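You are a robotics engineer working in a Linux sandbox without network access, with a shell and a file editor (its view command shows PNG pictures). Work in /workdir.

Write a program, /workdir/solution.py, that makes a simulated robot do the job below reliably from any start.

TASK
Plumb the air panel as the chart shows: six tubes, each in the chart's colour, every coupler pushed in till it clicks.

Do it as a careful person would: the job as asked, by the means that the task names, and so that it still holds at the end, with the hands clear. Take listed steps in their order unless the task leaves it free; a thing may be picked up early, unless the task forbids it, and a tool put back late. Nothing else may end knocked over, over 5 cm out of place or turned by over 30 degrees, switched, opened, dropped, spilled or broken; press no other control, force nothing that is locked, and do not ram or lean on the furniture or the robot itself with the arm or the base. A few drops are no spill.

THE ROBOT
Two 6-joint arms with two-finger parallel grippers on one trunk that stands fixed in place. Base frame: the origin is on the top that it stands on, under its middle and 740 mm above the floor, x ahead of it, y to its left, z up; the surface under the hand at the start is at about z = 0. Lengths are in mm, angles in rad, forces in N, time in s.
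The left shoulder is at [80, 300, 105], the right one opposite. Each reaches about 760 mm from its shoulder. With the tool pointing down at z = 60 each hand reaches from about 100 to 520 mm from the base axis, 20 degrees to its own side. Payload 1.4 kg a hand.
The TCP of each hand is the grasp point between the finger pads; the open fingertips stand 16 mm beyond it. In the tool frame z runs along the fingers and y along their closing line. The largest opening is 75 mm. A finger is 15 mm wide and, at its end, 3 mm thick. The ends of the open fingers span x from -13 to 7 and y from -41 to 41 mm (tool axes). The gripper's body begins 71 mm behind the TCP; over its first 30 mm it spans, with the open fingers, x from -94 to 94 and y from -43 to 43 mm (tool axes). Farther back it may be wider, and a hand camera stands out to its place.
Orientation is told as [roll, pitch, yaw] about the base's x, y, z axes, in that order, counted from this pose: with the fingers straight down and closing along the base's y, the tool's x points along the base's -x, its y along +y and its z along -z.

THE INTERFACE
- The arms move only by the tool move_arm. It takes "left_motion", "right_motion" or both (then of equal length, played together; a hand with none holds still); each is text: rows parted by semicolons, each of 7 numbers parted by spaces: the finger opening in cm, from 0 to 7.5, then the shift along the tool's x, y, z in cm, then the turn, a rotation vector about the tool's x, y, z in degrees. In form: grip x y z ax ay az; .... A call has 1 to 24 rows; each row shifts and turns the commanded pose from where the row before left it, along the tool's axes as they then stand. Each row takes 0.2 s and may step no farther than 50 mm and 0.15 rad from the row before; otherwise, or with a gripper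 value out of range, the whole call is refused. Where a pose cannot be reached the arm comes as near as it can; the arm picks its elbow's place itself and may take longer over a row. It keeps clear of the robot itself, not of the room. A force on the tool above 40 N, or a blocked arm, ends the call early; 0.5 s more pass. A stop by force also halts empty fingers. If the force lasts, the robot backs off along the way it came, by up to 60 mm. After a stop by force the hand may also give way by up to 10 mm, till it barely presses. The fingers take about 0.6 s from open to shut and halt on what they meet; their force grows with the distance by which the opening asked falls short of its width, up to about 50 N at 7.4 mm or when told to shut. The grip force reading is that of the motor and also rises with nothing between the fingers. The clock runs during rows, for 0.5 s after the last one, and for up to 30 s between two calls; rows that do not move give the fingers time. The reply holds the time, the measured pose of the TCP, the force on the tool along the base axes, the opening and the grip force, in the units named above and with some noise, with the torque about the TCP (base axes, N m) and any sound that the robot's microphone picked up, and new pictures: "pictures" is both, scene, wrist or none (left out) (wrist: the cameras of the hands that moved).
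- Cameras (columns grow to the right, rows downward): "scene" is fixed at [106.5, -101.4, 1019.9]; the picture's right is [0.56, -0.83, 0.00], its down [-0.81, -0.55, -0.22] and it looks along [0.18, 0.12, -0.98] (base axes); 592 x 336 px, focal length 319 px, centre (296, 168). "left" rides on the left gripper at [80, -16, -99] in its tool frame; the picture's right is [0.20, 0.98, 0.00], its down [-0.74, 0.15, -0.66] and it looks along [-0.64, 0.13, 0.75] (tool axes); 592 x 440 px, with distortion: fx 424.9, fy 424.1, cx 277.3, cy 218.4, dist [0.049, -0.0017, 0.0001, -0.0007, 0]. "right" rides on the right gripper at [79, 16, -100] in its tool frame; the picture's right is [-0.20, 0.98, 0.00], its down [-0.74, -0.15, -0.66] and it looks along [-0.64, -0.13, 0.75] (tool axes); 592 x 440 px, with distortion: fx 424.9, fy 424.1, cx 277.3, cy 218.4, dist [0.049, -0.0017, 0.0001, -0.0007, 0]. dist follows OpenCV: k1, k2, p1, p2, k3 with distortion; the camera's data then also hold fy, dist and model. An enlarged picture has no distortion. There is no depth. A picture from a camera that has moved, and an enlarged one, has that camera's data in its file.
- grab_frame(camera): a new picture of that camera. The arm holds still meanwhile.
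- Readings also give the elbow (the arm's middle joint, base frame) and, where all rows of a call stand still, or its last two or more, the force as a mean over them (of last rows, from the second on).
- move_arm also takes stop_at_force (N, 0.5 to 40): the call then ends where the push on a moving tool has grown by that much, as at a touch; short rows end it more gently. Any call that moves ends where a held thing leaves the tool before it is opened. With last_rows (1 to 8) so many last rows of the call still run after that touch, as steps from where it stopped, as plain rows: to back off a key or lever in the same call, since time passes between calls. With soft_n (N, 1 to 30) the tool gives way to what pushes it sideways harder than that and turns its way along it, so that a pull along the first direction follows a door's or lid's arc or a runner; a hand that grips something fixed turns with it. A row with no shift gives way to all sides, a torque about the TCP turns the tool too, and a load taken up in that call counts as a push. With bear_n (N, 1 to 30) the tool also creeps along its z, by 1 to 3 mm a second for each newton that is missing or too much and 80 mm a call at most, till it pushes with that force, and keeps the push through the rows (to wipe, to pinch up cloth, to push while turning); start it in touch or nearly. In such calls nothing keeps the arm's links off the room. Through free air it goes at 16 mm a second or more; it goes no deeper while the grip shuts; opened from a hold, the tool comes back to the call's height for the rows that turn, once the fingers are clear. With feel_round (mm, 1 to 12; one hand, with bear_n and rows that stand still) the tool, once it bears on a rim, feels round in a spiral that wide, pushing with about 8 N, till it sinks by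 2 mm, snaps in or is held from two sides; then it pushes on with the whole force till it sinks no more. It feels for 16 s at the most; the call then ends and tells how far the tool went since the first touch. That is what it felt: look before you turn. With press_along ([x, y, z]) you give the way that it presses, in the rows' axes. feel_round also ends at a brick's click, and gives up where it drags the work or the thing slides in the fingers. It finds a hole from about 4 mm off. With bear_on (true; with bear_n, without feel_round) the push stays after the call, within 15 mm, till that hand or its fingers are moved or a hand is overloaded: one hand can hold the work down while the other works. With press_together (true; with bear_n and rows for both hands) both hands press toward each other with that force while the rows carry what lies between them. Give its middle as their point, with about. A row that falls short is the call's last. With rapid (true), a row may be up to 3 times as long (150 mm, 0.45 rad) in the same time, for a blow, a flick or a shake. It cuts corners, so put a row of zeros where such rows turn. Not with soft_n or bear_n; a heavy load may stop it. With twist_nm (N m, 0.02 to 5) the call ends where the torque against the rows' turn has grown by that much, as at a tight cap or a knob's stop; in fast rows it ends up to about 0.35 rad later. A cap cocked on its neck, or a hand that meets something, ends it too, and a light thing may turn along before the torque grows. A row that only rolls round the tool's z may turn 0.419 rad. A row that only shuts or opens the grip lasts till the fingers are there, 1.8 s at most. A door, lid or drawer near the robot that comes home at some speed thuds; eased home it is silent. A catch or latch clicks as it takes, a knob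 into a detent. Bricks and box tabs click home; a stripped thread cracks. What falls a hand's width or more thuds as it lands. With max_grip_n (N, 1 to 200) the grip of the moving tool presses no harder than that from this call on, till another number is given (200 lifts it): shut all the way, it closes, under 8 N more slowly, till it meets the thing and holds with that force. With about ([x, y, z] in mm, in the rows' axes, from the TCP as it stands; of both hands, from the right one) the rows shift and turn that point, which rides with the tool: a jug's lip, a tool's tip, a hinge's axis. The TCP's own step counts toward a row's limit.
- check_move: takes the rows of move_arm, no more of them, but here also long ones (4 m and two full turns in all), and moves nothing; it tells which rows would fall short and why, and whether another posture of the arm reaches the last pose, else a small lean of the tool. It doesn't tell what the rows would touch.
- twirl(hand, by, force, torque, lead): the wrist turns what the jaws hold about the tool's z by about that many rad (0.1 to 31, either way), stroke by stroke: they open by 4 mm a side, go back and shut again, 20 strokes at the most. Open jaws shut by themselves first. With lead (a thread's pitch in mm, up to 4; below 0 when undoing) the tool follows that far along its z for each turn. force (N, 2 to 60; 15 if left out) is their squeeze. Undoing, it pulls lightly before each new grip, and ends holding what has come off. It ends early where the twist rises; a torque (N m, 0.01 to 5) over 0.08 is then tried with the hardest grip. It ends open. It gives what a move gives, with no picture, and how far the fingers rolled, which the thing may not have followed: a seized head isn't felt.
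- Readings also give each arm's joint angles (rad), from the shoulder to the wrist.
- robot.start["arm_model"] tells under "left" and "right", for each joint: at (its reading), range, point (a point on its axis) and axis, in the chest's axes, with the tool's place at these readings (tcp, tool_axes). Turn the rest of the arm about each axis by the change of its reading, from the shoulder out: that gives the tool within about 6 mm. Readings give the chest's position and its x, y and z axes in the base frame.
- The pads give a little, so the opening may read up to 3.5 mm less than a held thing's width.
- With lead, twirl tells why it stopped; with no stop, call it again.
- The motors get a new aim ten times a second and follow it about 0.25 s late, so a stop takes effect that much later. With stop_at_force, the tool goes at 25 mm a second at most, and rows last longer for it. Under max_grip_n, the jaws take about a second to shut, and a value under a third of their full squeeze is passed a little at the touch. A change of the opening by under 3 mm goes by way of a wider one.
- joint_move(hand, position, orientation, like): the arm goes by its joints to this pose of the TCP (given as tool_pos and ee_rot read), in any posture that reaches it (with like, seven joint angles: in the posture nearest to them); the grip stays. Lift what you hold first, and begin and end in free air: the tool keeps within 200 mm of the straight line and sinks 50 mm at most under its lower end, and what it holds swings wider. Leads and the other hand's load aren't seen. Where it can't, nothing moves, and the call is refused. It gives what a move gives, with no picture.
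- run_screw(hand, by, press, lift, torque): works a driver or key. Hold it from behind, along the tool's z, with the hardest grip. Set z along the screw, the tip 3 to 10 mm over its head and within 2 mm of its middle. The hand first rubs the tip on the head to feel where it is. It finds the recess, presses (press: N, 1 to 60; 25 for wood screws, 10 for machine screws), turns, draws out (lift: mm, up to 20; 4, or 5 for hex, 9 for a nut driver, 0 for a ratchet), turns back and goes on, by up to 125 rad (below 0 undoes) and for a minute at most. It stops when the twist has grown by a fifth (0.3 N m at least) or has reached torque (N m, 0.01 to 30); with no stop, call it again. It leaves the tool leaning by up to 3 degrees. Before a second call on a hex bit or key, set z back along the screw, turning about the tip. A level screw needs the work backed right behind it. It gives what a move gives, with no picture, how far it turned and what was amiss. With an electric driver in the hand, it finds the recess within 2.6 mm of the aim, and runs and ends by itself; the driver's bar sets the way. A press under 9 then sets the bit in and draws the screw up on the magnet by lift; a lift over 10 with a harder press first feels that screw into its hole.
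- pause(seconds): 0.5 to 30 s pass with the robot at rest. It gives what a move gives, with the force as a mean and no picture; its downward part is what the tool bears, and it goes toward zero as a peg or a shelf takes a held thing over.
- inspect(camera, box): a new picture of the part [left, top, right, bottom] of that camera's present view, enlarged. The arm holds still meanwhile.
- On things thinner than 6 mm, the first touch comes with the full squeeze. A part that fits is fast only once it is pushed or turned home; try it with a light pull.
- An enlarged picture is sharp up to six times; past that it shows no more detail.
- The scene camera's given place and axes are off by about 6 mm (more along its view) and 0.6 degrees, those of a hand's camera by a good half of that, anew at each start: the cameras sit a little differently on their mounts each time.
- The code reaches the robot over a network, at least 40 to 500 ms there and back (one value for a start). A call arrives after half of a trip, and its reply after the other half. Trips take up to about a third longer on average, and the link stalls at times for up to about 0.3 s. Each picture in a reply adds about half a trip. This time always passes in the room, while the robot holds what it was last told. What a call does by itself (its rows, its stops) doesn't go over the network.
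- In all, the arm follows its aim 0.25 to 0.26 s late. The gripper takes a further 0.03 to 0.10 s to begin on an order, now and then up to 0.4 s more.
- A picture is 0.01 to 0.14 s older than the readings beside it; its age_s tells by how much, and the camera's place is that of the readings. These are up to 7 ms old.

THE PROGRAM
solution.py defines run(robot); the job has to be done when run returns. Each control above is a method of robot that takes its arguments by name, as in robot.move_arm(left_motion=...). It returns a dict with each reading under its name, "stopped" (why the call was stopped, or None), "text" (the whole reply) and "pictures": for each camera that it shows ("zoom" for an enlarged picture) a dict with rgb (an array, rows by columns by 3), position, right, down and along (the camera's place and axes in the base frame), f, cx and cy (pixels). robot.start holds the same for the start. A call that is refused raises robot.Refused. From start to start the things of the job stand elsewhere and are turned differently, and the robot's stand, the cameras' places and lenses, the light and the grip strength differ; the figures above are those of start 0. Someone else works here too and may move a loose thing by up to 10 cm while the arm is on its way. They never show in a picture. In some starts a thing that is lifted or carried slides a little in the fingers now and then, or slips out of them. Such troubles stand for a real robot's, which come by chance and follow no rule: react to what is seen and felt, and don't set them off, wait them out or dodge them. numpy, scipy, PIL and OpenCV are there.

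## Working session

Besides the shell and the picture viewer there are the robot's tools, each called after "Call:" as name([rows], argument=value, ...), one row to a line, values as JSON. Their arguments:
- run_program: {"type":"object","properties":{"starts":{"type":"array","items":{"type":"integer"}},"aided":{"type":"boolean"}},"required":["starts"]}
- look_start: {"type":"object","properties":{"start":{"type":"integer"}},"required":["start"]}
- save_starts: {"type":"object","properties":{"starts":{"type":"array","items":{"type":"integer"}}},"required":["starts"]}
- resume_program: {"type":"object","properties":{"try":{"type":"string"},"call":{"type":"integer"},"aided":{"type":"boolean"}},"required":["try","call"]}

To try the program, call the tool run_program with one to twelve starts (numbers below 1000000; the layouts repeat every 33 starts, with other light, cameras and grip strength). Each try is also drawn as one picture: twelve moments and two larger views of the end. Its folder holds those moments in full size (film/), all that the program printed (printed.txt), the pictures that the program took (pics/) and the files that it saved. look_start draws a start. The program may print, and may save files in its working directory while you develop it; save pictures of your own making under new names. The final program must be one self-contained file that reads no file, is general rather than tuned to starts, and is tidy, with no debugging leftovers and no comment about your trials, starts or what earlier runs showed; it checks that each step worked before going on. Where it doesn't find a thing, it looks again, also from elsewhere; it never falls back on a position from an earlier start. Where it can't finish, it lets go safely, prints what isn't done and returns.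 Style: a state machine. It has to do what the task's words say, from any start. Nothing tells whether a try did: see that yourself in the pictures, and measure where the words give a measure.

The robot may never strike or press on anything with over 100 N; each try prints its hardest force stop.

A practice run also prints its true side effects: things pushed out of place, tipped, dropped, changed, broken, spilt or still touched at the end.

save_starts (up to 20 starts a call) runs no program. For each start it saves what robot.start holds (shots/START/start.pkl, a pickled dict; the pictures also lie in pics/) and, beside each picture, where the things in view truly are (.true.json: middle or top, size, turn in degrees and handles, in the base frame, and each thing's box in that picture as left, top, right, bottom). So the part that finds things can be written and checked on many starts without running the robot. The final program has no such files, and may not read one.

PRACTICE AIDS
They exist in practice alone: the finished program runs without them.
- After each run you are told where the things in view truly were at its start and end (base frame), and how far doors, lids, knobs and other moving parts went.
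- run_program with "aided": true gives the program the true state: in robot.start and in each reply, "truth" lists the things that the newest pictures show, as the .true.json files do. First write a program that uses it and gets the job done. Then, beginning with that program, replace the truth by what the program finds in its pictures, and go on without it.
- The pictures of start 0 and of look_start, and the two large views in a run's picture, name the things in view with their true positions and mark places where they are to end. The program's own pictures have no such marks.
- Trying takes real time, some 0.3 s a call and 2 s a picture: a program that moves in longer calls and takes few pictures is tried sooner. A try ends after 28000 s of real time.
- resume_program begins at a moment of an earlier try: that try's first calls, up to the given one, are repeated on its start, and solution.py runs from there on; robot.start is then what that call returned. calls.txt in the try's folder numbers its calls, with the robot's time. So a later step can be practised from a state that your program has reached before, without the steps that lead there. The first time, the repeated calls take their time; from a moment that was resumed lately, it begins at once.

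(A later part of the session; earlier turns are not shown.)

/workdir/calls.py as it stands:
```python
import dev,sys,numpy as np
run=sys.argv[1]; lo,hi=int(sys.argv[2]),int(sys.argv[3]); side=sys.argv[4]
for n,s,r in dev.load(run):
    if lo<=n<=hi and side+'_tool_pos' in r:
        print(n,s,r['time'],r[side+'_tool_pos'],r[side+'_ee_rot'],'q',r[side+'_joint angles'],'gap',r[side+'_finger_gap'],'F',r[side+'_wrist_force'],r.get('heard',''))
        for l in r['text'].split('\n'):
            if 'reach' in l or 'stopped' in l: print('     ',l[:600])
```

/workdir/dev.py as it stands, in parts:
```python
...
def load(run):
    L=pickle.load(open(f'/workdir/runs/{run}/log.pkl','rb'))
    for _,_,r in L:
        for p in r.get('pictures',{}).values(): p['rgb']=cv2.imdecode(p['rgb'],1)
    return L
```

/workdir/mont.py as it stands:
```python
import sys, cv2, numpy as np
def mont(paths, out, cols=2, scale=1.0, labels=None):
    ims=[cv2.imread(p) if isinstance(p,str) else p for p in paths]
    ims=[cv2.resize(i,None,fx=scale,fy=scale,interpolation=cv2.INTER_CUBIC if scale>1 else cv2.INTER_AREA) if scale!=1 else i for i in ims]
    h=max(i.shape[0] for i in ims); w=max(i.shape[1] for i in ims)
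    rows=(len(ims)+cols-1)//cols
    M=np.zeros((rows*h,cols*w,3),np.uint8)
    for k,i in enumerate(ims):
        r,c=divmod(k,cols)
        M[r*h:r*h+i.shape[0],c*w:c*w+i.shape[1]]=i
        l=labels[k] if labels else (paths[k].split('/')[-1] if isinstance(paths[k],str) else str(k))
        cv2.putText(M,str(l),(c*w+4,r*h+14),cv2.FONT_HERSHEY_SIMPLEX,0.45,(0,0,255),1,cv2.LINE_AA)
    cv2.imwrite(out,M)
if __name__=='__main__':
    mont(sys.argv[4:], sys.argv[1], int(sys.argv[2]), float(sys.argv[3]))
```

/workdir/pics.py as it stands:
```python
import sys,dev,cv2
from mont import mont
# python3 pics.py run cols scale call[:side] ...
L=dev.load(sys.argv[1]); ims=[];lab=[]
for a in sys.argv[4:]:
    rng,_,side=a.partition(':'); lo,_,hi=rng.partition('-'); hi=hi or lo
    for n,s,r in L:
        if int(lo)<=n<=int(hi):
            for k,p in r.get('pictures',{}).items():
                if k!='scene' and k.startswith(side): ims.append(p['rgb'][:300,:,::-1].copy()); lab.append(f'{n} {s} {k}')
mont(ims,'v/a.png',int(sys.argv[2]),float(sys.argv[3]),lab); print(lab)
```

Call:
run_program(starts=[74,85,86,87,89,90,91,92,94,97,98,73], aided=true)

```text
start 74: the program ran to its end; ended at 301 s after 166 calls; force stops 0; side effects: none; picture: runs/024_start74/film.png
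truly, at the start (base frame, mm): black air tube middle [253.0, 264.0, 4.0]; black coupler middle [362.0, 279.0, 7.0], turned -99.0 degrees; black coupler middle [351.0, 216.0, 7.0], turned -99.0 degrees; blue air tube middle [250.0, 133.0, 4.0]; blue coupler middle [353.0, 169.0, 7.0], turned -88.0 degrees; blue coupler middle [355.0, 105.0, 7.0], turned -88.0 degrees; yellow air tube middle [260.0, 20.0, 4.0]; yellow coupler middle [369.0, 25.0, 7.0], turned -105.0 degrees; yellow coupler middle [353.0, -37.0, 7.0], turned -105.0 degrees; blue air tube middle [249.0, -119.0, 4.0]; blue coupler middle [350.0, -78.0, 7.0], turned -85.0 degrees; blue coupler middle [355.0, -141.0, 7.0], turned -85.0 degrees; yellow air tube middle [258.0, -219.0, 4.0]; yellow coupler middle [367.0, -229.0, 7.0], turned -112.0 degrees; yellow coupler middle [343.0, -289.0, 7.0], turned -112.0 degrees; black air tube middle [284.0, -411.0, 4.0]
truly, at the end (base frame, mm): black air tube middle [344.0, 144.0, 28.0]; black coupler middle [435.0, 250.0, 40.0], turned -90.0 degrees; black coupler middle [435.0, 40.0, 40.0], turned -90.0 degrees; blue air tube middle [339.0, 85.0, 21.0]; blue coupler middle [435.0, 170.0, 40.0], turned -89.0 degrees; blue coupler middle [435.0, 0.0, 40.0], turned -90.0 degrees; yellow air tube middle [337.0, 40.0, 23.0]; yellow coupler middle [435.0, 120.0, 40.0], turned -90.0 degrees; yellow coupler middle [435.0, -40.0, 40.0], turned -90.0 degrees; blue air tube middle [337.0, -161.0, 23.0]; blue coupler middle [435.0, -80.0, 40.0], turned -90.0 degrees; blue coupler middle [435.0, -240.0, 40.0], turned -90.0 degrees; yellow air tube middle [339.0, -205.0, 22.0]; yellow coupler middle [435.0, -120.0, 40.0], turned -90.0 degrees; yellow coupler middle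 [435.0, -290.0, 40.0], turned -90.0 degrees; black air tube middle [344.0, -264.0, 27.0]
RESULT plugged 12 tries [1. 1. 1. 1. 2. 1. 1. 1. 1. 1. 1. 1.] calls 166 t 300.9 cpu 25

start 85: the program ran to its end; ended at 384 s after 202 calls; force stops 0; side effects: none; picture: runs/024_start85/film.png
truly, at the start (base frame, mm): black air tube middle [241.0, 263.0, 5.0]; black coupler middle [316.0, 343.0, 7.0], turned -60.0 degrees; black coupler middle [346.0, 287.0, 7.0], turned -61.0 degrees; blue air tube middle [252.0, 205.0, 6.0]; blue coupler middle [356.0, 238.0, 8.0], turned -89.0 degrees; blue coupler middle [356.0, 175.0, 7.0], turned -89.0 degrees; yellow air tube middle [225.0, 53.0, 6.0]; yellow coupler middle [331.0, 77.0, 7.0], turned -95.0 degrees; yellow coupler middle [326.0, 13.0, 8.0], turned -94.0 degrees; blue air tube middle [303.0, -10.0, 4.0]; blue coupler middle [409.0, 18.0, 7.0], turned -92.0 degrees; blue coupler middle [406.0, -46.0, 7.0], turned -92.0 degrees; yellow air tube middle [274.0, -168.0, 4.0]; yellow coupler middle [380.0, -140.0, 7.0], turned -93.0 degrees; yellow coupler middle [377.0, -204.0, 7.0], turned -93.0 degrees; black air tube middle [297.0, -333.0, 4.0]
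truly, at the end (base frame, mm): black air tube middle [346.0, 189.0, 32.0]; black coupler middle [435.0, 300.0, 40.0], turned -90.0 degrees; black coupler middle [435.0, 90.0, 40.0], turned -91.0 degrees; blue air tube middle [356.0, 125.0, 29.0]; blue coupler middle [435.0, 219.0, 40.0], turned -88.0 degrees; blue coupler middle [435.0, 50.0, 40.0], turned -90.0 degrees; yellow air tube middle [337.0, 88.0, 22.0]; yellow coupler middle [435.0, 170.0, 40.0], turned -90.0 degrees; yellow coupler middle [435.0, 10.0, 40.0], turned -90.0 degrees; blue air tube middle [337.0, -109.0, 23.0]; blue coupler middle [435.0, -30.0, 40.0], turned -90.0 degrees; blue coupler middle [435.0, -190.0, 40.0], turned -91.0 degrees; yellow air tube middle [339.0, -154.0, 21.0]; yellow coupler middle [435.0, -70.0, 40.0], turned -90.0 degrees; yellow coupler middle [435.0, -240.0, 40.0], turned -91.0 degrees; black air tube middle [344.0, -214.0, 27.0]
RESULT plugged 12 tries [1.  1.  1.  1.1 1.  2.  1.  1.  1.  1.  1.  1. ] calls 202 t 383.6 cpu 35

start 86: the program ran to its end; ended at 279 s after 156 calls; force stops 1, the hardest at 40 N; side effects: none; picture: runs/024_start86/film.png
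truly, at the start (base frame, mm): black air tube middle [249.0, 279.0, 4.0]; black coupler middle [356.0, 256.0, 7.0], turned -119.0 degrees; black coupler middle [325.0, 200.0, 7.0], turned -119.0 degrees; blue air tube middle [283.0, 112.0, 4.0]; blue coupler middle [390.0, 134.0, 7.0], turned -96.0 degrees; blue coupler middle [383.0, 70.0, 7.0], turned -96.0 degrees; yellow air tube middle [268.0, -19.0, 4.0]; yellow coupler middle [366.0, 28.0, 7.0], turned -81.0 degrees; yellow coupler middle [375.0, -35.0, 7.0], turned -81.0 degrees; blue air tube middle [229.0, -105.0, 4.0]; blue coupler middle [337.0, -88.0, 7.0], turned -98.0 degrees; blue coupler middle [328.0, -151.0, 7.0], turned -98.0 degrees; yellow air tube middle [242.0, -266.0, 4.0]; yellow coupler middle [339.0, -215.0, 7.0], turned -80.0 degrees; yellow coupler middle [351.0, -278.0, 7.0], turned -80.0 degrees; black air tube middle [271.0, -366.0, 4.0]
truly, at the end (base frame, mm): black air tube middle [344.0, 145.0, 26.0]; black coupler middle [435.0, 250.0, 40.0], turned -90.0 degrees; black coupler middle [435.0, 40.0, 40.0], turned -90.0 degrees; blue air tube middle [338.0, 85.0, 23.0]; blue coupler middle [435.0, 170.0, 40.0], turned -90.0 degrees; blue coupler middle [435.0, 0.0, 40.0], turned -90.0 degrees; yellow air tube middle [338.0, 39.0, 21.0]; yellow coupler middle [434.0, 120.0, 39.0], turned -89.0 degrees; yellow coupler middle [435.0, -40.0, 40.0], turned -90.0 degrees; blue air tube middle [336.0, -158.0, 23.0]; blue coupler middle [434.0, -80.0, 40.0], turned -90.0 degrees; blue coupler middle [434.0, -240.0, 40.0], turned -91.0 degrees; yellow air tube middle [339.0, -205.0, 22.0]; yellow coupler middle [435.0, -120.0, 40.0], turned -90.0 degrees; yellow coupler middle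 [435.0, -290.0, 40.0], turned -90.0 degrees; black air tube middle [344.0, -264.0, 28.0]
RESULT plugged 12 tries [1. 1. 1. 1. 1. 1. 1. 2. 1. 1. 1. 1.] calls 156 t 278.6 cpu 23

start 87: the program ran to its end; ended at 310 s after 150 calls; force stops 0; side effects: none; picture: runs/024_start87/film.png
truly, at the start (base frame, mm): black air tube middle [187.0, 310.0, 4.0]; black coupler middle [293.0, 336.0, 7.0], turned -94.0 degrees; black coupler middle [289.0, 272.0, 7.0], turned -94.0 degrees; blue air tube middle [176.0, 120.0, 4.0]; blue coupler middle [266.0, 182.0, 7.0], turned -72.0 degrees; blue coupler middle [285.0, 121.0, 7.0], turned -72.0 degrees; yellow air tube middle [216.0, -16.0, 6.0]; yellow coupler middle [300.0, 61.0, 7.0], turned -60.0 degrees; yellow coupler middle [321.0, -6.0, 8.0], turned -66.0 degrees; blue air tube middle [273.0, -57.0, 4.0]; blue coupler middle [385.0, -60.0, 7.0], turned -108.0 degrees; blue coupler middle [358.0, -120.0, 7.0], turned -105.0 degrees; yellow air tube middle [265.0, -254.0, 4.0]; yellow coupler middle [344.0, -178.0, 7.0], turned -63.0 degrees; yellow coupler middle [373.0, -235.0, 7.0], turned -63.0 degrees; black air tube middle [298.0, -348.0, 4.0]
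truly, at the end (base frame, mm): black air tube middle [344.0, 195.0, 27.0]; black coupler middle [435.0, 300.0, 40.0], turned -89.0 degrees; black coupler middle [435.0, 90.0, 40.0], turned -90.0 degrees; blue air tube middle [338.0, 135.0, 24.0]; blue coupler middle [434.0, 220.0, 40.0], turned -90.0 degrees; blue coupler middle [435.0, 50.0, 40.0], turned -90.0 degrees; yellow air tube middle [338.0, 90.0, 21.0]; yellow coupler middle [435.0, 170.0, 40.0], turned -90.0 degrees; yellow coupler middle [435.0, 10.0, 40.0], turned -90.0 degrees; blue air tube middle [338.0, -110.0, 21.0]; blue coupler middle [435.0, -30.0, 40.0], turned -90.0 degrees; blue coupler middle [435.0, -190.0, 40.0], turned -90.0 degrees; yellow air tube middle [339.0, -155.0, 23.0]; yellow coupler middle [435.0, -70.0, 40.0], turned -89.0 degrees; yellow coupler middle [435.0, -240.0, 40.0], turned -90.0 degrees; black air tube middle [344.0, -214.0, 26.0]
RESULT plugged 12 tries [1. 1. 1. 1. 1. 1. 1. 1. 1. 1. 1. 1.] calls 150 t 310.1 cpu 19

start 89: the program ran to its end; ended at 288 s after 155 calls; force stops 0; side effects: none; picture: runs/024_start89/film.png
truly, at the start (base frame, mm): black air tube middle [264.0, 297.0, 4.0]; black coupler middle [367.0, 331.0, 7.0], turned -89.0 degrees; black coupler middle [369.0, 267.0, 7.0], turned -89.0 degrees; blue air tube middle [180.0, 202.0, 4.0]; blue coupler middle [287.0, 185.0, 7.0], turned -116.0 degrees; blue coupler middle [259.0, 128.0, 7.0], turned -116.0 degrees; yellow air tube middle [219.0, 44.0, 4.0]; yellow coupler middle [328.0, 57.0, 7.0], turned -100.0 degrees; yellow coupler middle [317.0, -6.0, 7.0], turned -100.0 degrees; blue air tube middle [264.0, -124.0, 4.0]; blue coupler middle [352.0,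 -61.0, 7.0], turned -71.0 degrees; blue coupler middle [374.0, -121.0, 7.0], turned -71.0 degrees; yellow air tube middle [225.0, -158.0, 6.0]; yellow coupler middle [338.0, -158.0, 8.0], turned -103.0 degrees; yellow coupler middle [309.0, -224.0, 7.0], turned -108.0 degrees; black air tube middle [253.0, -257.0, 4.0]
truly, at the end (base frame, mm): black air tube middle [344.0, 195.0, 27.0]; black coupler middle [435.0, 300.0, 40.0], turned -90.0 degrees; black coupler middle [435.0, 90.0, 40.0], turned -90.0 degrees; blue air tube middle [338.0, 135.0, 23.0]; blue coupler middle [435.0, 220.0, 40.0], turned -90.0 degrees; blue coupler middle [434.0, 50.0, 40.0], turned -90.0 degrees; yellow air tube middle [338.0, 90.0, 21.0]; yellow coupler middle [435.0, 170.0, 40.0], turned -90.0 degrees; yellow coupler middle [435.0, 10.0, 40.0], turned -90.0 degrees; blue air tube middle [338.0, -110.0, 21.0]; blue coupler middle [435.0, -30.0, 40.0], turned -90.0 degrees; blue coupler middle [435.0, -190.0, 40.0], turned -90.0 degrees; yellow air tube middle [339.0, -155.0, 23.0]; yellow coupler middle [435.0, -70.0, 40.0], turned -90.0 degrees; yellow coupler middle [435.0, -240.0, 40.0], turned -90.0 degrees; black air tube middle [344.0, -220.0, 26.0]
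RESULT plugged 12 tries [1.  1.  1.  1.  1.  1.  1.  1.1 1.  1.  1.  1. ] calls 155 t 287.9 cpu 24

start 90: the program ran to its end; ended at 247 s after 144 calls; force stops 0; side effects: none; picture: runs/024_start90/film.png
truly, at the start (base frame, mm): black air tube middle [279.0, 268.0, 4.0]; black coupler middle [375.0, 319.0, 7.0], turned -79.0 degrees; black coupler middle [387.0, 256.0, 7.0], turned -79.0 degrees; blue air tube middle [261.0, 165.0, 5.0]; blue coupler middle [355.0, 218.0, 7.0], turned -77.0 degrees; blue coupler middle [371.0, 157.0, 8.0], turned -79.0 degrees; yellow air tube middle [263.0, 128.0, 6.0]; yellow coupler middle [371.0, 102.0, 7.0], turned -121.0 degrees; yellow coupler middle [334.0, 48.0, 7.0], turned -118.0 degrees; blue air tube middle [272.0, -102.0, 4.0]; blue coupler middle [364.0, -44.0, 7.0], turned -75.0 degrees; blue coupler middle [381.0, -106.0, 7.0], turned -75.0 degrees; yellow air tube middle [233.0, -250.0, 4.0]; yellow coupler middle [305.0, -167.0, 7.0], turned -58.0 degrees; yellow coupler middle [338.0, -222.0, 7.0], turned -58.0 degrees; black air tube middle [262.0, -377.0, 4.0]
truly, at the end (base frame, mm): black air tube middle [344.0, 194.0, 27.0]; black coupler middle [435.0, 300.0, 40.0], turned -90.0 degrees; black coupler middle [435.0, 90.0, 40.0], turned -90.0 degrees; blue air tube middle [339.0, 135.0, 22.0]; blue coupler middle [435.0, 220.0, 40.0], turned -90.0 degrees; blue coupler middle [435.0, 50.0, 40.0], turned -90.0 degrees; yellow air tube middle [337.0, 91.0, 23.0]; yellow coupler middle [435.0, 170.0, 40.0], turned -90.0 degrees; yellow coupler middle [435.0, 10.0, 40.0], turned -90.0 degrees; blue air tube middle [338.0, -110.0, 21.0]; blue coupler middle [435.0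, -30.0, 40.0], turned -90.0 degrees; blue coupler middle [435.0, -190.0, 40.0], turned -90.0 degrees; yellow air tube middle [339.0, -155.0, 23.0]; yellow coupler middle [435.0, -70.0, 40.0], turned -90.0 degrees; yellow coupler middle [435.0, -240.0, 40.0], turned -90.0 degrees; black air tube middle [344.0, -214.0, 27.0]
RESULT plugged 12 tries [1.  1.  1.  1.  1.1 1.  1.  1.  1.  1.  1.  1. ] calls 144 t 247.0 cpu 22

start 91: the program ran to its end; ended at 262 s after 151 calls; force stops 0; side effects: none; picture: runs/024_start91/film.png
truly, at the start (base frame, mm): black air tube middle [281.0, 284.0, 4.0]; black coupler middle [381.0, 326.0, 7.0], turned -84.0 degrees; black coupler middle [387.0, 263.0, 7.0], turned -84.0 degrees; blue air tube middle [239.0, 159.0, 4.0]; blue coupler middle [346.0, 181.0, 7.0], turned -96.0 degrees; blue coupler middle [339.0, 118.0, 7.0], turned -96.0 degrees; yellow air tube middle [272.0, 10.0, 4.0]; yellow coupler middle [377.0, 40.0, 7.0], turned -92.0 degrees; yellow coupler middle [375.0, -24.0, 7.0], turned -92.0 degrees; blue air tube middle [283.0, -164.0, 4.0]; blue coupler middle [363.0, -89.0, 7.0], turned -64.0 degrees; blue coupler middle [391.0, -147.0, 7.0], turned -64.0 degrees; yellow air tube middle [245.0, -217.0, 6.0]; yellow coupler middle [353.0, -233.0, 7.0], turned -116.0 degrees; yellow coupler middle [326.0, -291.0, 7.0], turned -116.0 degrees; black air tube middle [205.0, -383.0, 4.0]
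truly, at the end (base frame, mm): black air tube middle [344.0, 145.0, 27.0]; black coupler middle [435.0, 250.0, 40.0], turned -90.0 degrees; black coupler middle [435.0, 40.0, 40.0], turned -90.0 degrees; blue air tube middle [338.0, 85.0, 23.0]; blue coupler middle [435.0, 170.0, 40.0], turned -90.0 degrees; blue coupler middle [435.0, 0.0, 40.0], turned -90.0 degrees; yellow air tube middle [338.0, 40.0, 21.0]; yellow coupler middle [435.0, 120.0, 40.0], turned -90.0 degrees; blue air tube middle [338.0, -160.0, 21.0]; blue coupler middle [435.0, -80.0, 40.0], turned -90.0 degrees; blue coupler middle [435.0, -240.0, 40.0], turned -90.0 degrees; yellow air tube middle [339.0, -205.0, 23.0]; yellow coupler middle [435.0, -120.0, 40.0], turned -90.0 degrees; yellow coupler middle [435.0, -290.0, 40.0], turned -90.0 degrees; black air tube middle [344.0, -264.0, 27.0]; black coupler middle [435.0, -160.0, 40.0], turned -90.0 degrees
RESULT plugged 12 tries [1.  1.  1.  1.  1.  1.  1.  1.1 1.  1.  1.  1. ] calls 151 t 261.6 cpu 23

start 92: the program ran to its end; ended at 288 s after 152 calls; force stops 0; side effects: none; picture: runs/024_start92/film.png
truly, at the start (base frame, mm): black air tube middle [278.0, 356.0, 4.0]; black coupler middle [376.0, 403.0, 7.0], turned -82.0 degrees; black coupler middle [385.0, 340.0, 7.0], turned -82.0 degrees; blue air tube middle [223.0, 253.0, 4.0]; blue coupler middle [333.0, 250.0, 7.0], turned -109.0 degrees; blue coupler middle [312.0, 189.0, 7.0], turned -109.0 degrees; yellow air tube middle [221.0, 80.0, 5.0]; yellow coupler middle [316.0, 135.0, 7.0], turned -74.0 degrees; yellow coupler middle [327.0, 77.0, 8.0], turned -73.0 degrees; blue air tube middle [235.0, 23.0, 5.0]; blue coupler middle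 [344.0, 31.0, 7.0], turned -102.0 degrees; blue coupler middle [331.0, -30.0, 7.0], turned -103.0 degrees; yellow air tube middle [294.0, -160.0, 4.0]; yellow coupler middle [398.0, -128.0, 7.0], turned -90.0 degrees; yellow coupler middle [398.0, -192.0, 7.0], turned -90.0 degrees; black air tube middle [248.0, -348.0, 4.0]
truly, at the end (base frame, mm): black air tube middle [344.0, 245.0, 25.0]; black coupler middle [435.0, 350.0, 40.0], turned -90.0 degrees; black coupler middle [435.0, 140.0, 40.0], turned -91.0 degrees; blue air tube middle [339.0, 185.0, 22.0]; blue coupler middle [435.0, 270.0, 40.0], turned -90.0 degrees; blue coupler middle [435.0, 100.0, 40.0], turned -90.0 degrees; yellow air tube middle [344.0, 118.0, 22.0]; yellow coupler middle [435.0, 220.0, 40.0], turned -90.0 degrees; yellow coupler middle [435.0, 60.0, 40.0], turned -90.0 degrees; blue air tube middle [347.0, -31.0, 26.0]; blue coupler middle [435.0, 20.0, 40.0], turned -90.0 degrees; blue coupler middle [434.0, -140.0, 40.0], turned -91.0 degrees; yellow air tube middle [338.0, -104.0, 24.0]; yellow coupler middle [435.0, -20.0, 40.0], turned -90.0 degrees; yellow coupler middle [435.0, -190.0, 40.0], turned -90.0 degrees; black air tube middle [344.0, -164.0, 27.0]
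RESULT plugged 12 tries [1.  1.  1.  1.  1.  1.  1.1 1.  1.  1.  1.  1. ] calls 152 t 287.9 cpu 31

start 94: the program ran to its end; ended at 254 s after 152 calls; force stops 0; side effects: none; picture: runs/024_start94/film.png
truly, at the start (base frame, mm): black air tube middle [198.0, 291.0, 4.0]; blue air tube middle [283.0, 209.0, 4.0]; blue coupler middle [396.0, 199.0, 7.0], turned -121.0 degrees; blue coupler middle [363.0, 144.0, 7.0], turned -121.0 degrees; yellow air tube middle [280.0, 64.0, 4.0]; yellow coupler middle [389.0, 61.0, 7.0], turned -109.0 degrees; yellow coupler middle [369.0, 0.0, 7.0], turned -109.0 degrees; blue air tube middle [278.0, -104.0, 4.0]; blue coupler middle [378.0, -64.0, 7.0], turned -83.0 degrees; blue coupler middle [385.0, -127.0, 7.0], turned -83.0 degrees; yellow air tube middle [183.0, -216.0, 7.0]; yellow coupler middle [273.0, -150.0, 7.0], turned -71.0 degrees; yellow coupler middle [288.0, -210.0, 7.0], turned -69.0 degrees; black air tube middle [230.0, -290.0, 6.0]; black coupler middle [336.0, -291.0, 7.0], turned -108.0 degrees; black coupler middle [323.0, -353.0, 7.0], turned -108.0 degrees
truly, at the end (base frame, mm): black air tube middle [344.0, 194.0, 27.0]; black coupler middle [435.0, 300.0, 40.0], turned -90.0 degrees; blue air tube middle [340.0, 127.0, 21.0]; blue coupler middle [435.0, 220.0, 40.0], turned -90.0 degrees; yellow air tube middle [337.0, 90.0, 23.0]; yellow coupler middle [435.0, 170.0, 40.0], turned -90.0 degrees; blue air tube middle [338.0, -108.0, 21.0]; blue coupler middle [435.0, -190.0, 40.0], turned -90.0 degrees; yellow air tube middle [338.0, -155.0, 24.0]; yellow coupler middle [435.0, -240.0, 40.0], turned -90.0 degrees; black air tube middle [345.0, -214.0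, 22.0]; black coupler middle [435.0, -110.0, 40.0], turned -90.0 degrees; black coupler middle [434.0, -320.0, 39.0], turned -90.0 degrees; cable tie carton middle [380.0, 570.0, 33.0], turned -94.0 degrees; thread tape carton middle [380.0, -590.0, 38.0], turned -85.0 degrees
RESULT plugged 12 tries [1. 1. 1. 1. 1. 1. 1. 1. 2. 1. 1. 1.] calls 152 t 253.6 cpu 24

start 97: the program ran to its end; ended at 260 s after 144 calls; force stops 0; side effects: none; picture: runs/024_start97/film.png
truly, at the start (base frame, mm): black air tube middle [196.0, 258.0, 4.0]; black coupler middle [278.0, 331.0, 7.0], turned -65.0 degrees; black coupler middle [304.0, 273.0, 7.0], turned -65.0 degrees; blue air tube middle [297.0, 170.0, 4.0]; blue coupler middle [405.0, 183.0, 7.0], turned -100.0 degrees; blue coupler middle [394.0, 120.0, 7.0], turned -100.0 degrees; yellow air tube middle [239.0, 11.0, 4.0]; yellow coupler middle [310.0, 94.0, 7.0], turned -57.0 degrees; yellow coupler middle [344.0, 40.0, 7.0], turned -57.0 degrees; blue air tube middle [259.0, -106.0, 4.0]; blue coupler middle [342.0, -36.0, 7.0], turned -66.0 degrees; blue coupler middle [367.0, -95.0, 7.0], turned -67.0 degrees; yellow air tube middle [222.0, -169.0, 6.0]; yellow coupler middle [332.0, -178.0, 7.0], turned -110.0 degrees; yellow coupler middle [306.0, -236.0, 7.0], turned -111.0 degrees; black air tube middle [271.0, -327.0, 4.0]
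truly, at the end (base frame, mm): black air tube middle [344.0, 195.0, 27.0]; black coupler middle [435.0, 300.0, 40.0], turned -90.0 degrees; black coupler middle [435.0, 90.0, 40.0], turned -91.0 degrees; blue air tube middle [338.0, 136.0, 23.0]; blue coupler middle [435.0, 220.0, 40.0], turned -90.0 degrees; blue coupler middle [435.0, 50.0, 40.0], turned -90.0 degrees; yellow air tube middle [338.0, 89.0, 21.0]; yellow coupler middle [435.0, 170.0, 40.0], turned -90.0 degrees; yellow coupler middle [435.0, 10.0, 40.0], turned -90.0 degrees; blue air tube middle [338.0, -110.0, 21.0]; blue coupler middle [435.0, -30.0, 40.0], turned -90.0 degrees; blue coupler middle [435.0, -190.0, 39.0], turned -90.0 degrees; yellow air tube middle [338.0, -154.0, 23.0]; yellow coupler middle [435.0, -70.0, 40.0], turned -90.0 degrees; yellow coupler middle [435.0, -240.0, 40.0], turned -90.0 degrees; black air tube middle [344.0, -215.0, 26.0]
RESULT plugged 12 tries [1.  1.  1.  1.  1.  1.  1.  1.1 1.  1.  1.  1. ] calls 144 t 259.7 cpu 23

start 98: the program ran to its end; ended at 323 s after 156 calls; force stops 0; side effects: none; picture: runs/024_start98/film.png
truly, at the start (base frame, mm): black air tube middle [227.0, 186.0, 4.0]; black coupler middle [332.0, 215.0, 7.0], turned -92.0 degrees; black coupler middle [330.0, 151.0, 7.0], turned -92.0 degrees; blue air tube middle [219.0, 50.0, 4.0]; blue coupler middle [323.0, 85.0, 7.0], turned -89.0 degrees; blue coupler middle [324.0, 21.0, 7.0], turned -89.0 degrees; yellow air tube middle [270.0, -79.0, 4.0]; yellow coupler middle [367.0, -32.0, 7.0], turned -78.0 degrees; yellow coupler middle [380.0, -95.0, 7.0], turned -78.0 degrees; blue air tube middle [233.0, -183.0, 4.0]; blue coupler middle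 [319.0, -116.0, 7.0], turned -69.0 degrees; blue coupler middle [342.0, -175.0, 7.0], turned -69.0 degrees; yellow air tube middle [208.0, -333.0, 6.0]; yellow coupler middle [280.0, -244.0, 7.0], turned -52.0 degrees; yellow coupler middle [309.0, -306.0, 7.0], turned -55.0 degrees; black air tube middle [276.0, -381.0, 4.0]
truly, at the end (base frame, mm): black air tube middle [344.0, 95.0, 28.0]; black coupler middle [435.0, 200.0, 40.0], turned -90.0 degrees; blue air tube middle [339.0, 35.0, 21.0]; blue coupler middle [435.0, 120.0, 40.0], turned -90.0 degrees; blue coupler middle [435.0, -50.0, 40.0], turned -90.0 degrees; yellow air tube middle [338.0, -6.0, 24.0]; yellow coupler middle [435.0, 70.0, 40.0], turned -90.0 degrees; blue air tube middle [338.0, -210.0, 21.0]; blue coupler middle [435.0, -290.0, 40.0], turned -90.0 degrees; yellow air tube middle [338.0, -257.0, 22.0]; yellow coupler middle [433.0, -170.0, 40.0], turned -89.0 degrees; yellow coupler middle [435.0, -340.0, 40.0], turned -90.0 degrees; black air tube middle [344.0, -315.0, 26.0]; black coupler middle [435.0, -210.0, 40.0], turned -90.0 degrees; black coupler middle [435.0, -420.0, 40.0], turned -90.0 degrees; cable tie carton middle [380.0, 470.0, 33.0], turned -94.0 degrees
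RESULT plugged 12 tries [1. 1. 1. 1. 1. 1. 1. 2. 1. 1. 1. 1.] calls 156 t 322.7 cpu 23

start 73: the program ran to its end; ended at 293 s after 168 calls; force stops 0; side effects: none; picture: runs/024_start73/film.png
truly, at the start (base frame, mm): black air tube middle [264.0, 231.0, 7.0]; black coupler middle [331.0, 306.0, 7.0], turned -66.0 degrees; black coupler middle [379.0, 258.0, 8.0], turned -64.0 degrees; blue air tube middle [292.0, 197.0, 4.0]; blue coupler middle [404.0, 185.0, 7.0], turned -114.0 degrees; blue coupler middle [372.0, 127.0, 7.0], turned -108.0 degrees; yellow air tube middle [275.0, -91.0, 6.0]; yellow coupler middle [374.0, -58.0, 7.0], turned -90.0 degrees; yellow coupler middle [384.0, -121.0, 7.0], turned -92.0 degrees; blue air tube middle [270.0, -125.0, 4.0]; blue coupler middle [376.0, -90.0, 7.0], turned -89.0 degrees; blue coupler middle [373.0, -154.0, 7.0], turned -89.0 degrees; yellow air tube middle [259.0, -230.0, 4.0]; yellow coupler middle [368.0, -234.0, 7.0], turned -109.0 degrees; black air tube middle [256.0, -347.0, 4.0]; black coupler middle [365.0, -341.0, 7.0], turned -104.0 degrees
truly, at the end (base frame, mm): black air tube middle [344.0, 145.0, 27.0]; black coupler middle [435.0, 250.0, 40.0], turned -90.0 degrees; black coupler middle [435.0, 40.0, 40.0], turned -90.0 degrees; blue air tube middle [338.0, 85.0, 23.0]; blue coupler middle [435.0, 170.0, 40.0], turned -90.0 degrees; yellow air tube middle [338.0, 40.0, 21.0]; yellow coupler middle [435.0, 120.0, 40.0], turned -89.0 degrees; blue air tube middle [338.0, -158.0, 21.0]; blue coupler middle [435.0, -80.0, 40.0], turned -90.0 degrees; blue coupler middle [435.0, -240.0, 40.0], turned -91.0 degrees; yellow air tube middle [339.0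, -205.0, 23.0]; yellow coupler middle [435.0, -290.0, 40.0], turned -90.0 degrees; black air tube middle [344.0, -264.0, 26.0]; black coupler middle [435.0, -160.0, 40.0], turned -90.0 degrees; cable tie carton middle [380.0, 520.0, 33.0], turned -94.0 degrees; thread tape carton middle [380.0, -640.0, 38.0], turned -85.0 degrees
RESULT plugged 12 tries [2. 1. 1. 1. 1. 1. 1. 1. 1. 1. 1. 1.] calls 168 t 293.0 cpu 24
```

```bash
cd /workdir; python3 brief.py $(ls runs | grep ^024) | sed 's/ stock .*//' | cut -c1-260; grep -h -A2 "^panel" runs/024*/log.txt | grep -v "^--" | awk '{ if ($1=="panel") printf "\n%s", $0; else printf " | %s %s rms %s", $1,$2,$NF}'; grep -h -m1 choose runs/024*/log.txt | tr '\n' ' '
```

```text
===== 024_start73
[0 t=0] survey
[39 t=74] 1B H404,-126/-44(-0.47,-0.4)dip13 H403,-123/-44(-0.6,0)dip10r H402,-125/-46(0.8,0.06)(-0.6,0) G(0,-7,0) z0.3 g13.2 s3.0 P14:2,3,-4 P14:7,2,1 P19:9,3,0 P19, -0.14:14,2,1 snap OK
[155 t=267] check_ports G z-0.9 g12.8 >> call 163 heard: pop P14:11,0,2 snap OK
[165 t=287] check_ports
[167 t=290] finish
===== 024_start74
[0 t=0] survey
[83 t=148] 1A H334,118/3(0.66,0.28)dip-5 G(7,-21,0) z2. g12.8 s-2.0 P14:11,6,0 P19:12,7,0 P19, -0.14:11,8,0 P19, 0.12:16,7,0 snap OK
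[100 t=176] SIDE A H333,182/48 H333,182/50 G z-0.3 g13.0 s1.0 P14:16,3,0 snap OK
[154 t=275] check_ports G z-1.8 g13.0 >> call 161 heard: pop P14:17,5,0 snap OK
[163 t=294] check_ports
[165 t=298] finish
===== 024_start85
[0 t=0] survey
[17 t=40] END A H401,-33/0 G(-7,0,0) z2.1 g12.5 s-1.5 P14:8,4,3 P19:20,1,2 snap OK
[46 t=88] 1B H352,-60/-69(1.0,0.01) H343,-65/-66 G z0.6 g13.3 s2.0 P14:17,2,1 P19:19,4,1 P19, -0.14:25,4,-1 P19, 0.12:19,6,-2 P14:17,5,7 P19:19,6,7 P19, -0.14:18,6,5 P19, 0.12:19,7,3
[69 t=132] lay_down
[71 t=135] let_go
[72 t=139] scan
[149 t=279] P H329,276/63(1.01,0.0)
[151 t=282] scan
[199 t=377] check_ports
[201 t=381] finish
===== 024_start86
[0 t=0] survey
[7 t=12] END A H329,-168/-12 G z1. g12.9 s-1.0 P14:17,-1,0 P19:18,-1,1 P19, -0.14:19,-1,3 snap OK
[40 t=78] 2B H332,-232/6(0.57,0.38) G(-28,-28,-28) z0. g6.6
[51 t=92] let_go >> call 52 stopped in row 1 (right hand): the force on the tool passed its limit at 40 N (the readings are from after the stop); the commanded pose i shake 10.5 [305. -236. 19.]
[53 t=97] scan
[153 t=272] check_ports
[155 t=276] finish
===== 024_start87
[0 t=0] survey
[7 t=15] SIDE B H308,63/31 G z-0.3 g13.0 s0.5 P14:19,0,0 snap OK
[16 t=40] 1B H344,0/-54(1.01,0.0) H344,-4/-53 G(-7,0,0) z0. g13.0 s1.0 P14:17,1,0 snap OK
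[30 t=66] END A H369,-114/-14 G z1.2 g13.0 s-0.5 P14:17,1,1 snap OK
[41 t=89] 2A H396,-51/27 H396,-52/27 G z0.2 g13.0 s-0.5 P14:14,0,1 snap OK
[53 t=112] 2B H353,-173/27 G(-21,-21,0) z0.5 g13.0 s1.0 P14:15,0,0 snap OK
[64 t=134] END B H389,-227/-38 H389,-228/-38 G z-1.1 g13.0 s0.5 P14:16,0,1 snap OK
[75 t=157] 1A H293,124/20(0.63,0.25) G(-7,14,-7) z1.1 g13.0 s1.0 P14:19,0,-1 snap OK
[88 t=182] SIDE A H281,190/74 H277,193/75 G z1.8 g13.0 s-0.5 P14:15,0,0 P19:22,0,1 snap OK
[102 t=210] P H294,275/-2(0.94,0.0) G z0.4 g13.0 s1.5 P14:16,0,0 snap OK
[113 t=231] OUT H304,318/74 H303,320/78(0.96,0.0) G z0.2 g13.0 s0.5 P14:18,0,0 snap OK
[125 t=257] X H416,-318/-2(0.92,0.0) G z-0.9 g13.0 s0.0 P14:14,0,1 snap OK
[136 t=279] IN H394,-328/-51(0.91,0.0) H395,-329/-54(0.94,0.0) G z0.3 g13.0 s-0.5 P14:17,1,1 snap OK
[147 t=302] check_ports
[149 t=307] finish
===== 024_start89
[0 t=0] survey
[51 t=99] 1A H270,123/-27dip-4 G(-14,0,0) z0.9 g12.6 s-8.5 P14:8,0,10 P19:9,0,10 P19, -0.14:19,0,5 snap OK
[78 t=148] 2B H336,-215/-40(0.96,0.12)
[81 t=152] scan
[152 t=281] check_ports
[154 t=285] finish
===== 024_start90
[0 t=0] survey
[47 t=84] 1A H373,202/46(0.74,0.03)dip8
[49 t=86] scan
[141 t=241] check_ports
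[143 t=244] finish
===== 024_start91
[0 t=0] survey
[73 t=128] 2B H361,-252/-32
[76 t=132] scan
[110 t=192] IN H320,-385/-71(0.93,0.0) H321,-387/-75(0.96,0.0) G z-0.6 g13.0 s0.5 P14:18,1,0 snap OK
[148 t=255] check_ports
[150 t=259] finish
===== 024_start92
[0 t=0] survey
[20 t=42] 1B H372,54/-32dip4 H370,52/-32 G z-0.6 g13.1 s1.0 P14:17,1,0 snap OK
[31 t=61] 2A H358,9/-60
[34 t=66] scan
[62 t=124] END A H324,-63/-58(0.44,0.21) H325,-63/-58(0.68,0.16) G z0. g13.1 s-0.5 P14:17,0,0 snap OK
[94 t=180] 1A H331,160/-58 H331,157/-54dip-5 G(-28,-14,-9) z1.2 g12.8 s-1.0 P14:17,1,2 P19:19,1,2 snap OK
[138 t=260] IN H350,-297/-61(0.93,0.0) H349,-301/-66(0.94,0.0) G z0.4 g13.1 s0.0 P14:17,0,0 snap OK
[149 t=281] check_ports
[151 t=285] finish
===== 024_start94
[0 t=0] survey
[49 t=85] 1A H349,152/-27(0.56,0.35) G(7,-14,0) z1.7 g12.9 s1.0 P14:13,4,-2 P19:17,5,-1 snap OK
[100 t=162] X H353,-296/-33(0.68,0.18)dip19
[102 t=163] scan
[149 t=247] check_ports
[151 t=251] finish
===== 024_start97
[0 t=0] survey
[39 t=72] 2B H332,-206/-32
[42 t=77] scan
[141 t=253] check_ports
[143 t=257] finish
===== 024_start98
[0 t=0] survey
[53 t=116] 2B H274,-248/37(0.7,0.07) >> call 58 right hand out of reach, approached as far as the arm can: row 2 (row 2: the arm would meet the robot's body; short by 4.0 mm and 0.0 rad)
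[59 t=122] let_go
[60 t=125] scan
[153 t=315] check_ports
[155 t=319] finish

panel [464.29 -48.74   0.02] | left 23 rms 0.51 | right 30 rms 0.59
panel [431.15 -43.58   0.04] | left 23 rms 0.57 | right 39 rms 0.49
panel [437.43   2.56   0.04] | left 18 rms 0.37 | right 27 rms 0.43
panel [448.97 -84.38  -0.07] | left 24 rms 0.87 | right 26 rms 0.58
panel [453.41  -4.68   0.02] | left 25 rms 0.49 | right 28 rms 0.46
panel [451.68 -16.23  -0.01] | left 26 rms 0.35 | right 28 rms 0.43
panel [449.42  -6.01   0.  ] | left 22 rms 0.74 | right 28 rms 0.60
panel [448.78 -51.32   0.02] | left 21 rms 0.47 | right 26 rms 0.48
panel [448.85  30.29  -0.02] | left 30 rms 0.56 | right 33 rms 0.64
panel [437.53  -0.05   0.03] | left 20 rms 0.53 | right 21 rms 0.47
panel [440.65  -7.72  -0.01] | left 22 rms 0.54 | right 26 rms 0.41
panel [ 440.76 -110.24    0.01] | left 24 rms 0.61 | right 35 rms 0.46[7 t=12] choose  [9 t=18] choose  [7 t=14] choose  [7 t=12] choose  [7 t=15] choose  [7 t=14] choose  [7 t=11] choose  [7 t=12] choose  [8 t=15] choose  [7 t=11] choose  [7 t=12] choose  [8 t=20] choose  
```

```bash
cd /workdir; grep -h "   port" runs/024*/log.txt | awk '{printf "%s ", $NF; if (NR%12==0) print ""}'; sed -n '/^\[40 /,/^\[53 /p' runs/024_start86/log.txt | cut -c1-330; python3 calls.py 024_start86 46 53 right; python3 pics.py 024_start86 3 1 40-56:right
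```

```text
9.2 10.6 12.0 12.5 9.4 9.7 12.9 12.8 8.2 9.2 11.5 10.0 
9.2 10.7 11.9 11.7 9.6 9.8 12.0 11.8 9.4 9.5 10.9 9.9 
12.5 12.9 11.6 11.1 12.7 5.8 12.1 12.0 13.2 12.2 10.9 11.4 
12.2 12.1 12.2 11.1 12.5 11.7 11.9 11.8 13.0 11.8 11.1 11.2 
11.0 13.7 12.0 11.3 12.3 11.2 12.4 11.9 11.9 11.8 11.0 11.4 
9.6 11.1 9.9 9.8 9.9 10.4 12.3 11.2 9.0 9.6 10.4 11.1 
10.2 10.4 11.1 10.9 11.0 10.7 11.5 11.4 11.0 10.2 10.6 11.1 
11.1 12.4 11.5 11.7 11.4 10.4 11.8 12.8 10.7 11.2 10.7 11.1 
10.8 11.4 12.6 11.6 12.1 11.3 13.1 12.2 11.1 10.5 11.9 11.3 
10.7 11.0 10.9 11.4 11.0 11.1 11.6 11.6 10.0 10.6 10.8 11.3 
11.9 12.3 11.0 9.7 11.5 12.9 11.2 10.4 10.3 11.1 10.3 9.5 
11.5 12.2 11.4 11.1 12.1 11.0 12.0 11.5 11.3 11.6 11.4 10.4 
10.4 11.5 11.3 11.1 10.7 11.5 11.9 11.2 10.7 10.6 10.3 10.1 
11.7 12.7 14.2 13.4 12.7 11.5 12.1 12.6 12.1 11.3 12.9 13.4 
[40 t=78] choose 
[40 t=78] approach 2B
   hover [ 332.7 -232.9] 6.1 0.57 0.38 (-0.47, 0) dip 0 
   T [339.0, -215.0, 7.0] 10.0 90
[49 t=86] grasp 
   grip (-28, -28, -28) [-16.   -3.3   0. ] 6.6
[51 t=92] let_go 
   >> call 52 stopped in row 1 (right hand): the force on the tool passed its limit at 40 N (the readings are from after the stop); the commanded pose is now the measured one
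   shake 10.5 [ 305. -236.   19.]
[53 t=97] scan 
47 approach 85.7 [294.4, -169.9, 84.8] [0.0, -0.527, 0.192] q [0.571, -0.304, 0.0, 2.279, 0.67, 1.759, 0.332] gap 0.0 F [-2.3, -1.0, -1.1] 
50 grasp 88.6 [301.4, -220.0, 41.4] [-0.026, -0.544, 0.215] q [0.365, -0.344, 0.0, 2.492, 0.459, 1.674, 0.129] gap 0.0 F [0.1, -0.3, 1.4] 
51 grasp 92.1 [314.6, -218.7, 23.7] [-0.031, -0.478, 0.213] q [0.346, -0.197, 0.0, 2.443, 0.424, 1.663, 0.119] gap 6.6 F [-9.0, -1.5, 22.8] 
52 let_go 93.0 [315.5, -217.2, 24.9] [-0.028, -0.484, 0.213] q [0.351, -0.197, 0.0, 2.44, 0.424, 1.663, 0.122] gap 10.5 F [-0.7, -0.7, 5.4] 
      stopped in row 1 (right hand): the force on the tool passed its limit at 40 N (the readings are from after the stop); the commanded pose is now the measured one
53 let_go 96.8 [315.0, -217.8, 128.4] [-0.026, -0.419, 0.175] q [0.344, -0.229, 0.0, 2.025, 0.937, 1.665, 0.155] gap 0.0 F [-0.1, -0.4, 1.3] 
['43 approach right', '45 approach right', '47 approach right', '54 scan right', '55 scan right', '56 scan right']
```

View /workdir/v/a.png

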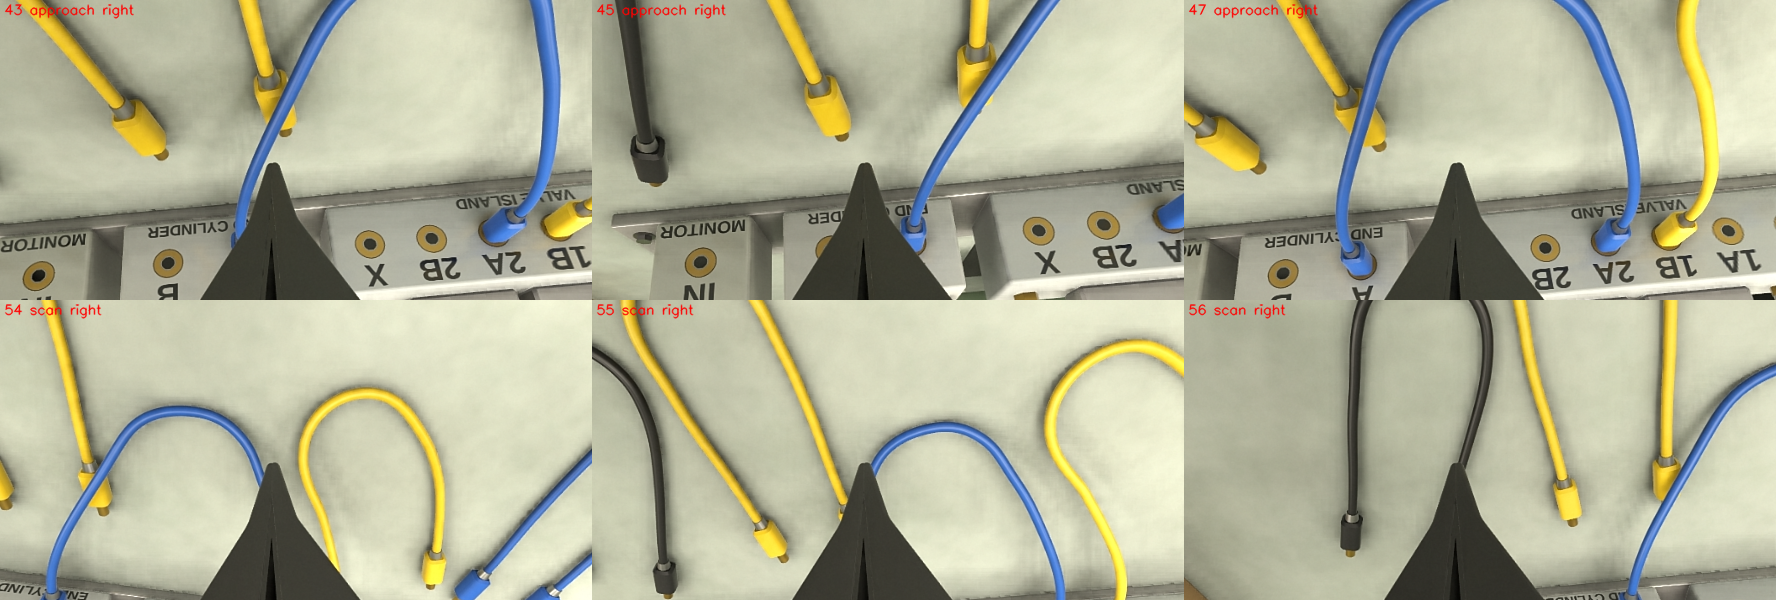

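```bash
cd /workdir && ALL=1 python3 brief.py 024_start98 024_start86 | sed 's/ stock .*//' | grep -E "2B|SIDE B|2A|END A" | cut -c1-200; grep -n "approach 2B" -A14 runs/024_start98/log.txt | tail -16 | cut -c1-160;  grep -n "approach 1A" -A14 runs/023_start69/log.txt | grep -E "release|insert"
```

```text
[8 t=20] SIDE B H361,-35/12 G z0.1 g12.9 s2.0 P14:15,1,0 snap OK
[31 t=70] END A H338,-177/20 G z-0.6 g12.7 s-1.0 P14:16,-1,2 snap OK
[41 t=92] 2A H317,-116/57 H316,-119/59 G z-0.9 g12.7 s0.5 P14:15,-1,1 snap OK
[53 t=116] 2B H274,-248/37(0.7,0.07) >> call 58 right hand out of reach, approached as far as the arm can: row 2 (row 2: the arm would meet the robot's body; short by 4.0 mm and 0.0 rad)
[97 t=201] 2B H273,-247/38(0.69,0.07) G(-42,-35,0) z1. g12.4 s2.5 P14:7,-3,-1 snap OK
[7 t=12] END A H329,-168/-12 G z1. g12.9 s-1.0 P14:17,-1,0 P19:18,-1,1 P19, -0.14:19,-1,3 snap OK
[19 t=39] 2A H348,-104/44 H346,-98/44 G z0.9 g12.9 s0.0 P14:16,-2,0 snap OK
[40 t=78] 2B H332,-232/6(0.57,0.38) G(-28,-28,-28) z0. g6.6
[77 t=139] SIDE B H380,12/16(0.6,0.33) G(0,7,0) z1.3 g12.9 s0.0 P14:16,-1,0 snap OK
[99 t=175] 2B H357,-215/29(0.76,0.03) H356,-214/29(0.76,0.14) G z0.5 g12.9 s2.0 P14:13,-3,0 snap OK
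--
117:[97 t=201] approach 2B
118-   hover [ 273.2 -247.9] 38.0 0.69 0.07 (-0.47, 0) dip 3 
119-   T [280.0, -244.0, 7.0] 38.0 90
120-[101 t=204] grasp 
121-   grip (-42, -35, 0) [ 1.1 -0.8  1. ] 12.4
122-[104 t=213] carry 
123-   held [-6.3  0.  16.3] slid 2.5
124-   T [397.0, -169.0, 42.0] 4.0 94
125-[105 t=216] insert 
126-   before [-6.   0.1 -0.3]
127-   push (12, 14) [ 7.8 -3.  -1.2] [-13.1, 0.0, 5.0] snap
128-[108 t=222] release 
129-plugged 2B
130-[109 t=225] choose 
131-[109 t=225] approach X
102-[80 t=149] insert 
105-[82 t=154] release 
```

```bash
cd /workdir && cat > a_.py <<'E'
# true coupler x over time for the ones that end short
import dev,numpy as np
for run,col,y in (('024_start98','yellow',-170),('023_start69','blue',0),('024_start86','blue',-80),('024_start86','blue',-240),('024_start86','yellow',120)):
    L=dev.load(run); out=[];last=None
    for n,s,r in L:
        for t in r.get('truth') or []:
            c=t['centre']
            if t['name']==col+' coupler' and abs(c[1]-y)<4 and c[0]>420 and c[2]>30 and r['pictures']:
                k=(c[0],t['yaw'],t['tilt'])
                if k!=last: out.append((n,s,k)); last=k
    print(run,col,y,out)
E
python3 a_.py
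```

```text
024_start98 yellow -170 [(111, 'approach', (433.0, -89.0, 92))]
023_start69 blue 0 [(85, 'approach', (433.0, -90.0, 92))]
024_start86 blue -80 [(33, 'approach', (434.0, -90.0, 90))]
024_start86 blue -240 [(21, 'approach', (434.0, -90.0, 91)), (107, 'carry', (434.0, -91.0, 91))]
024_start86 yellow 120 [(92, 'approach', (434.0, -89.0, 92))]
```

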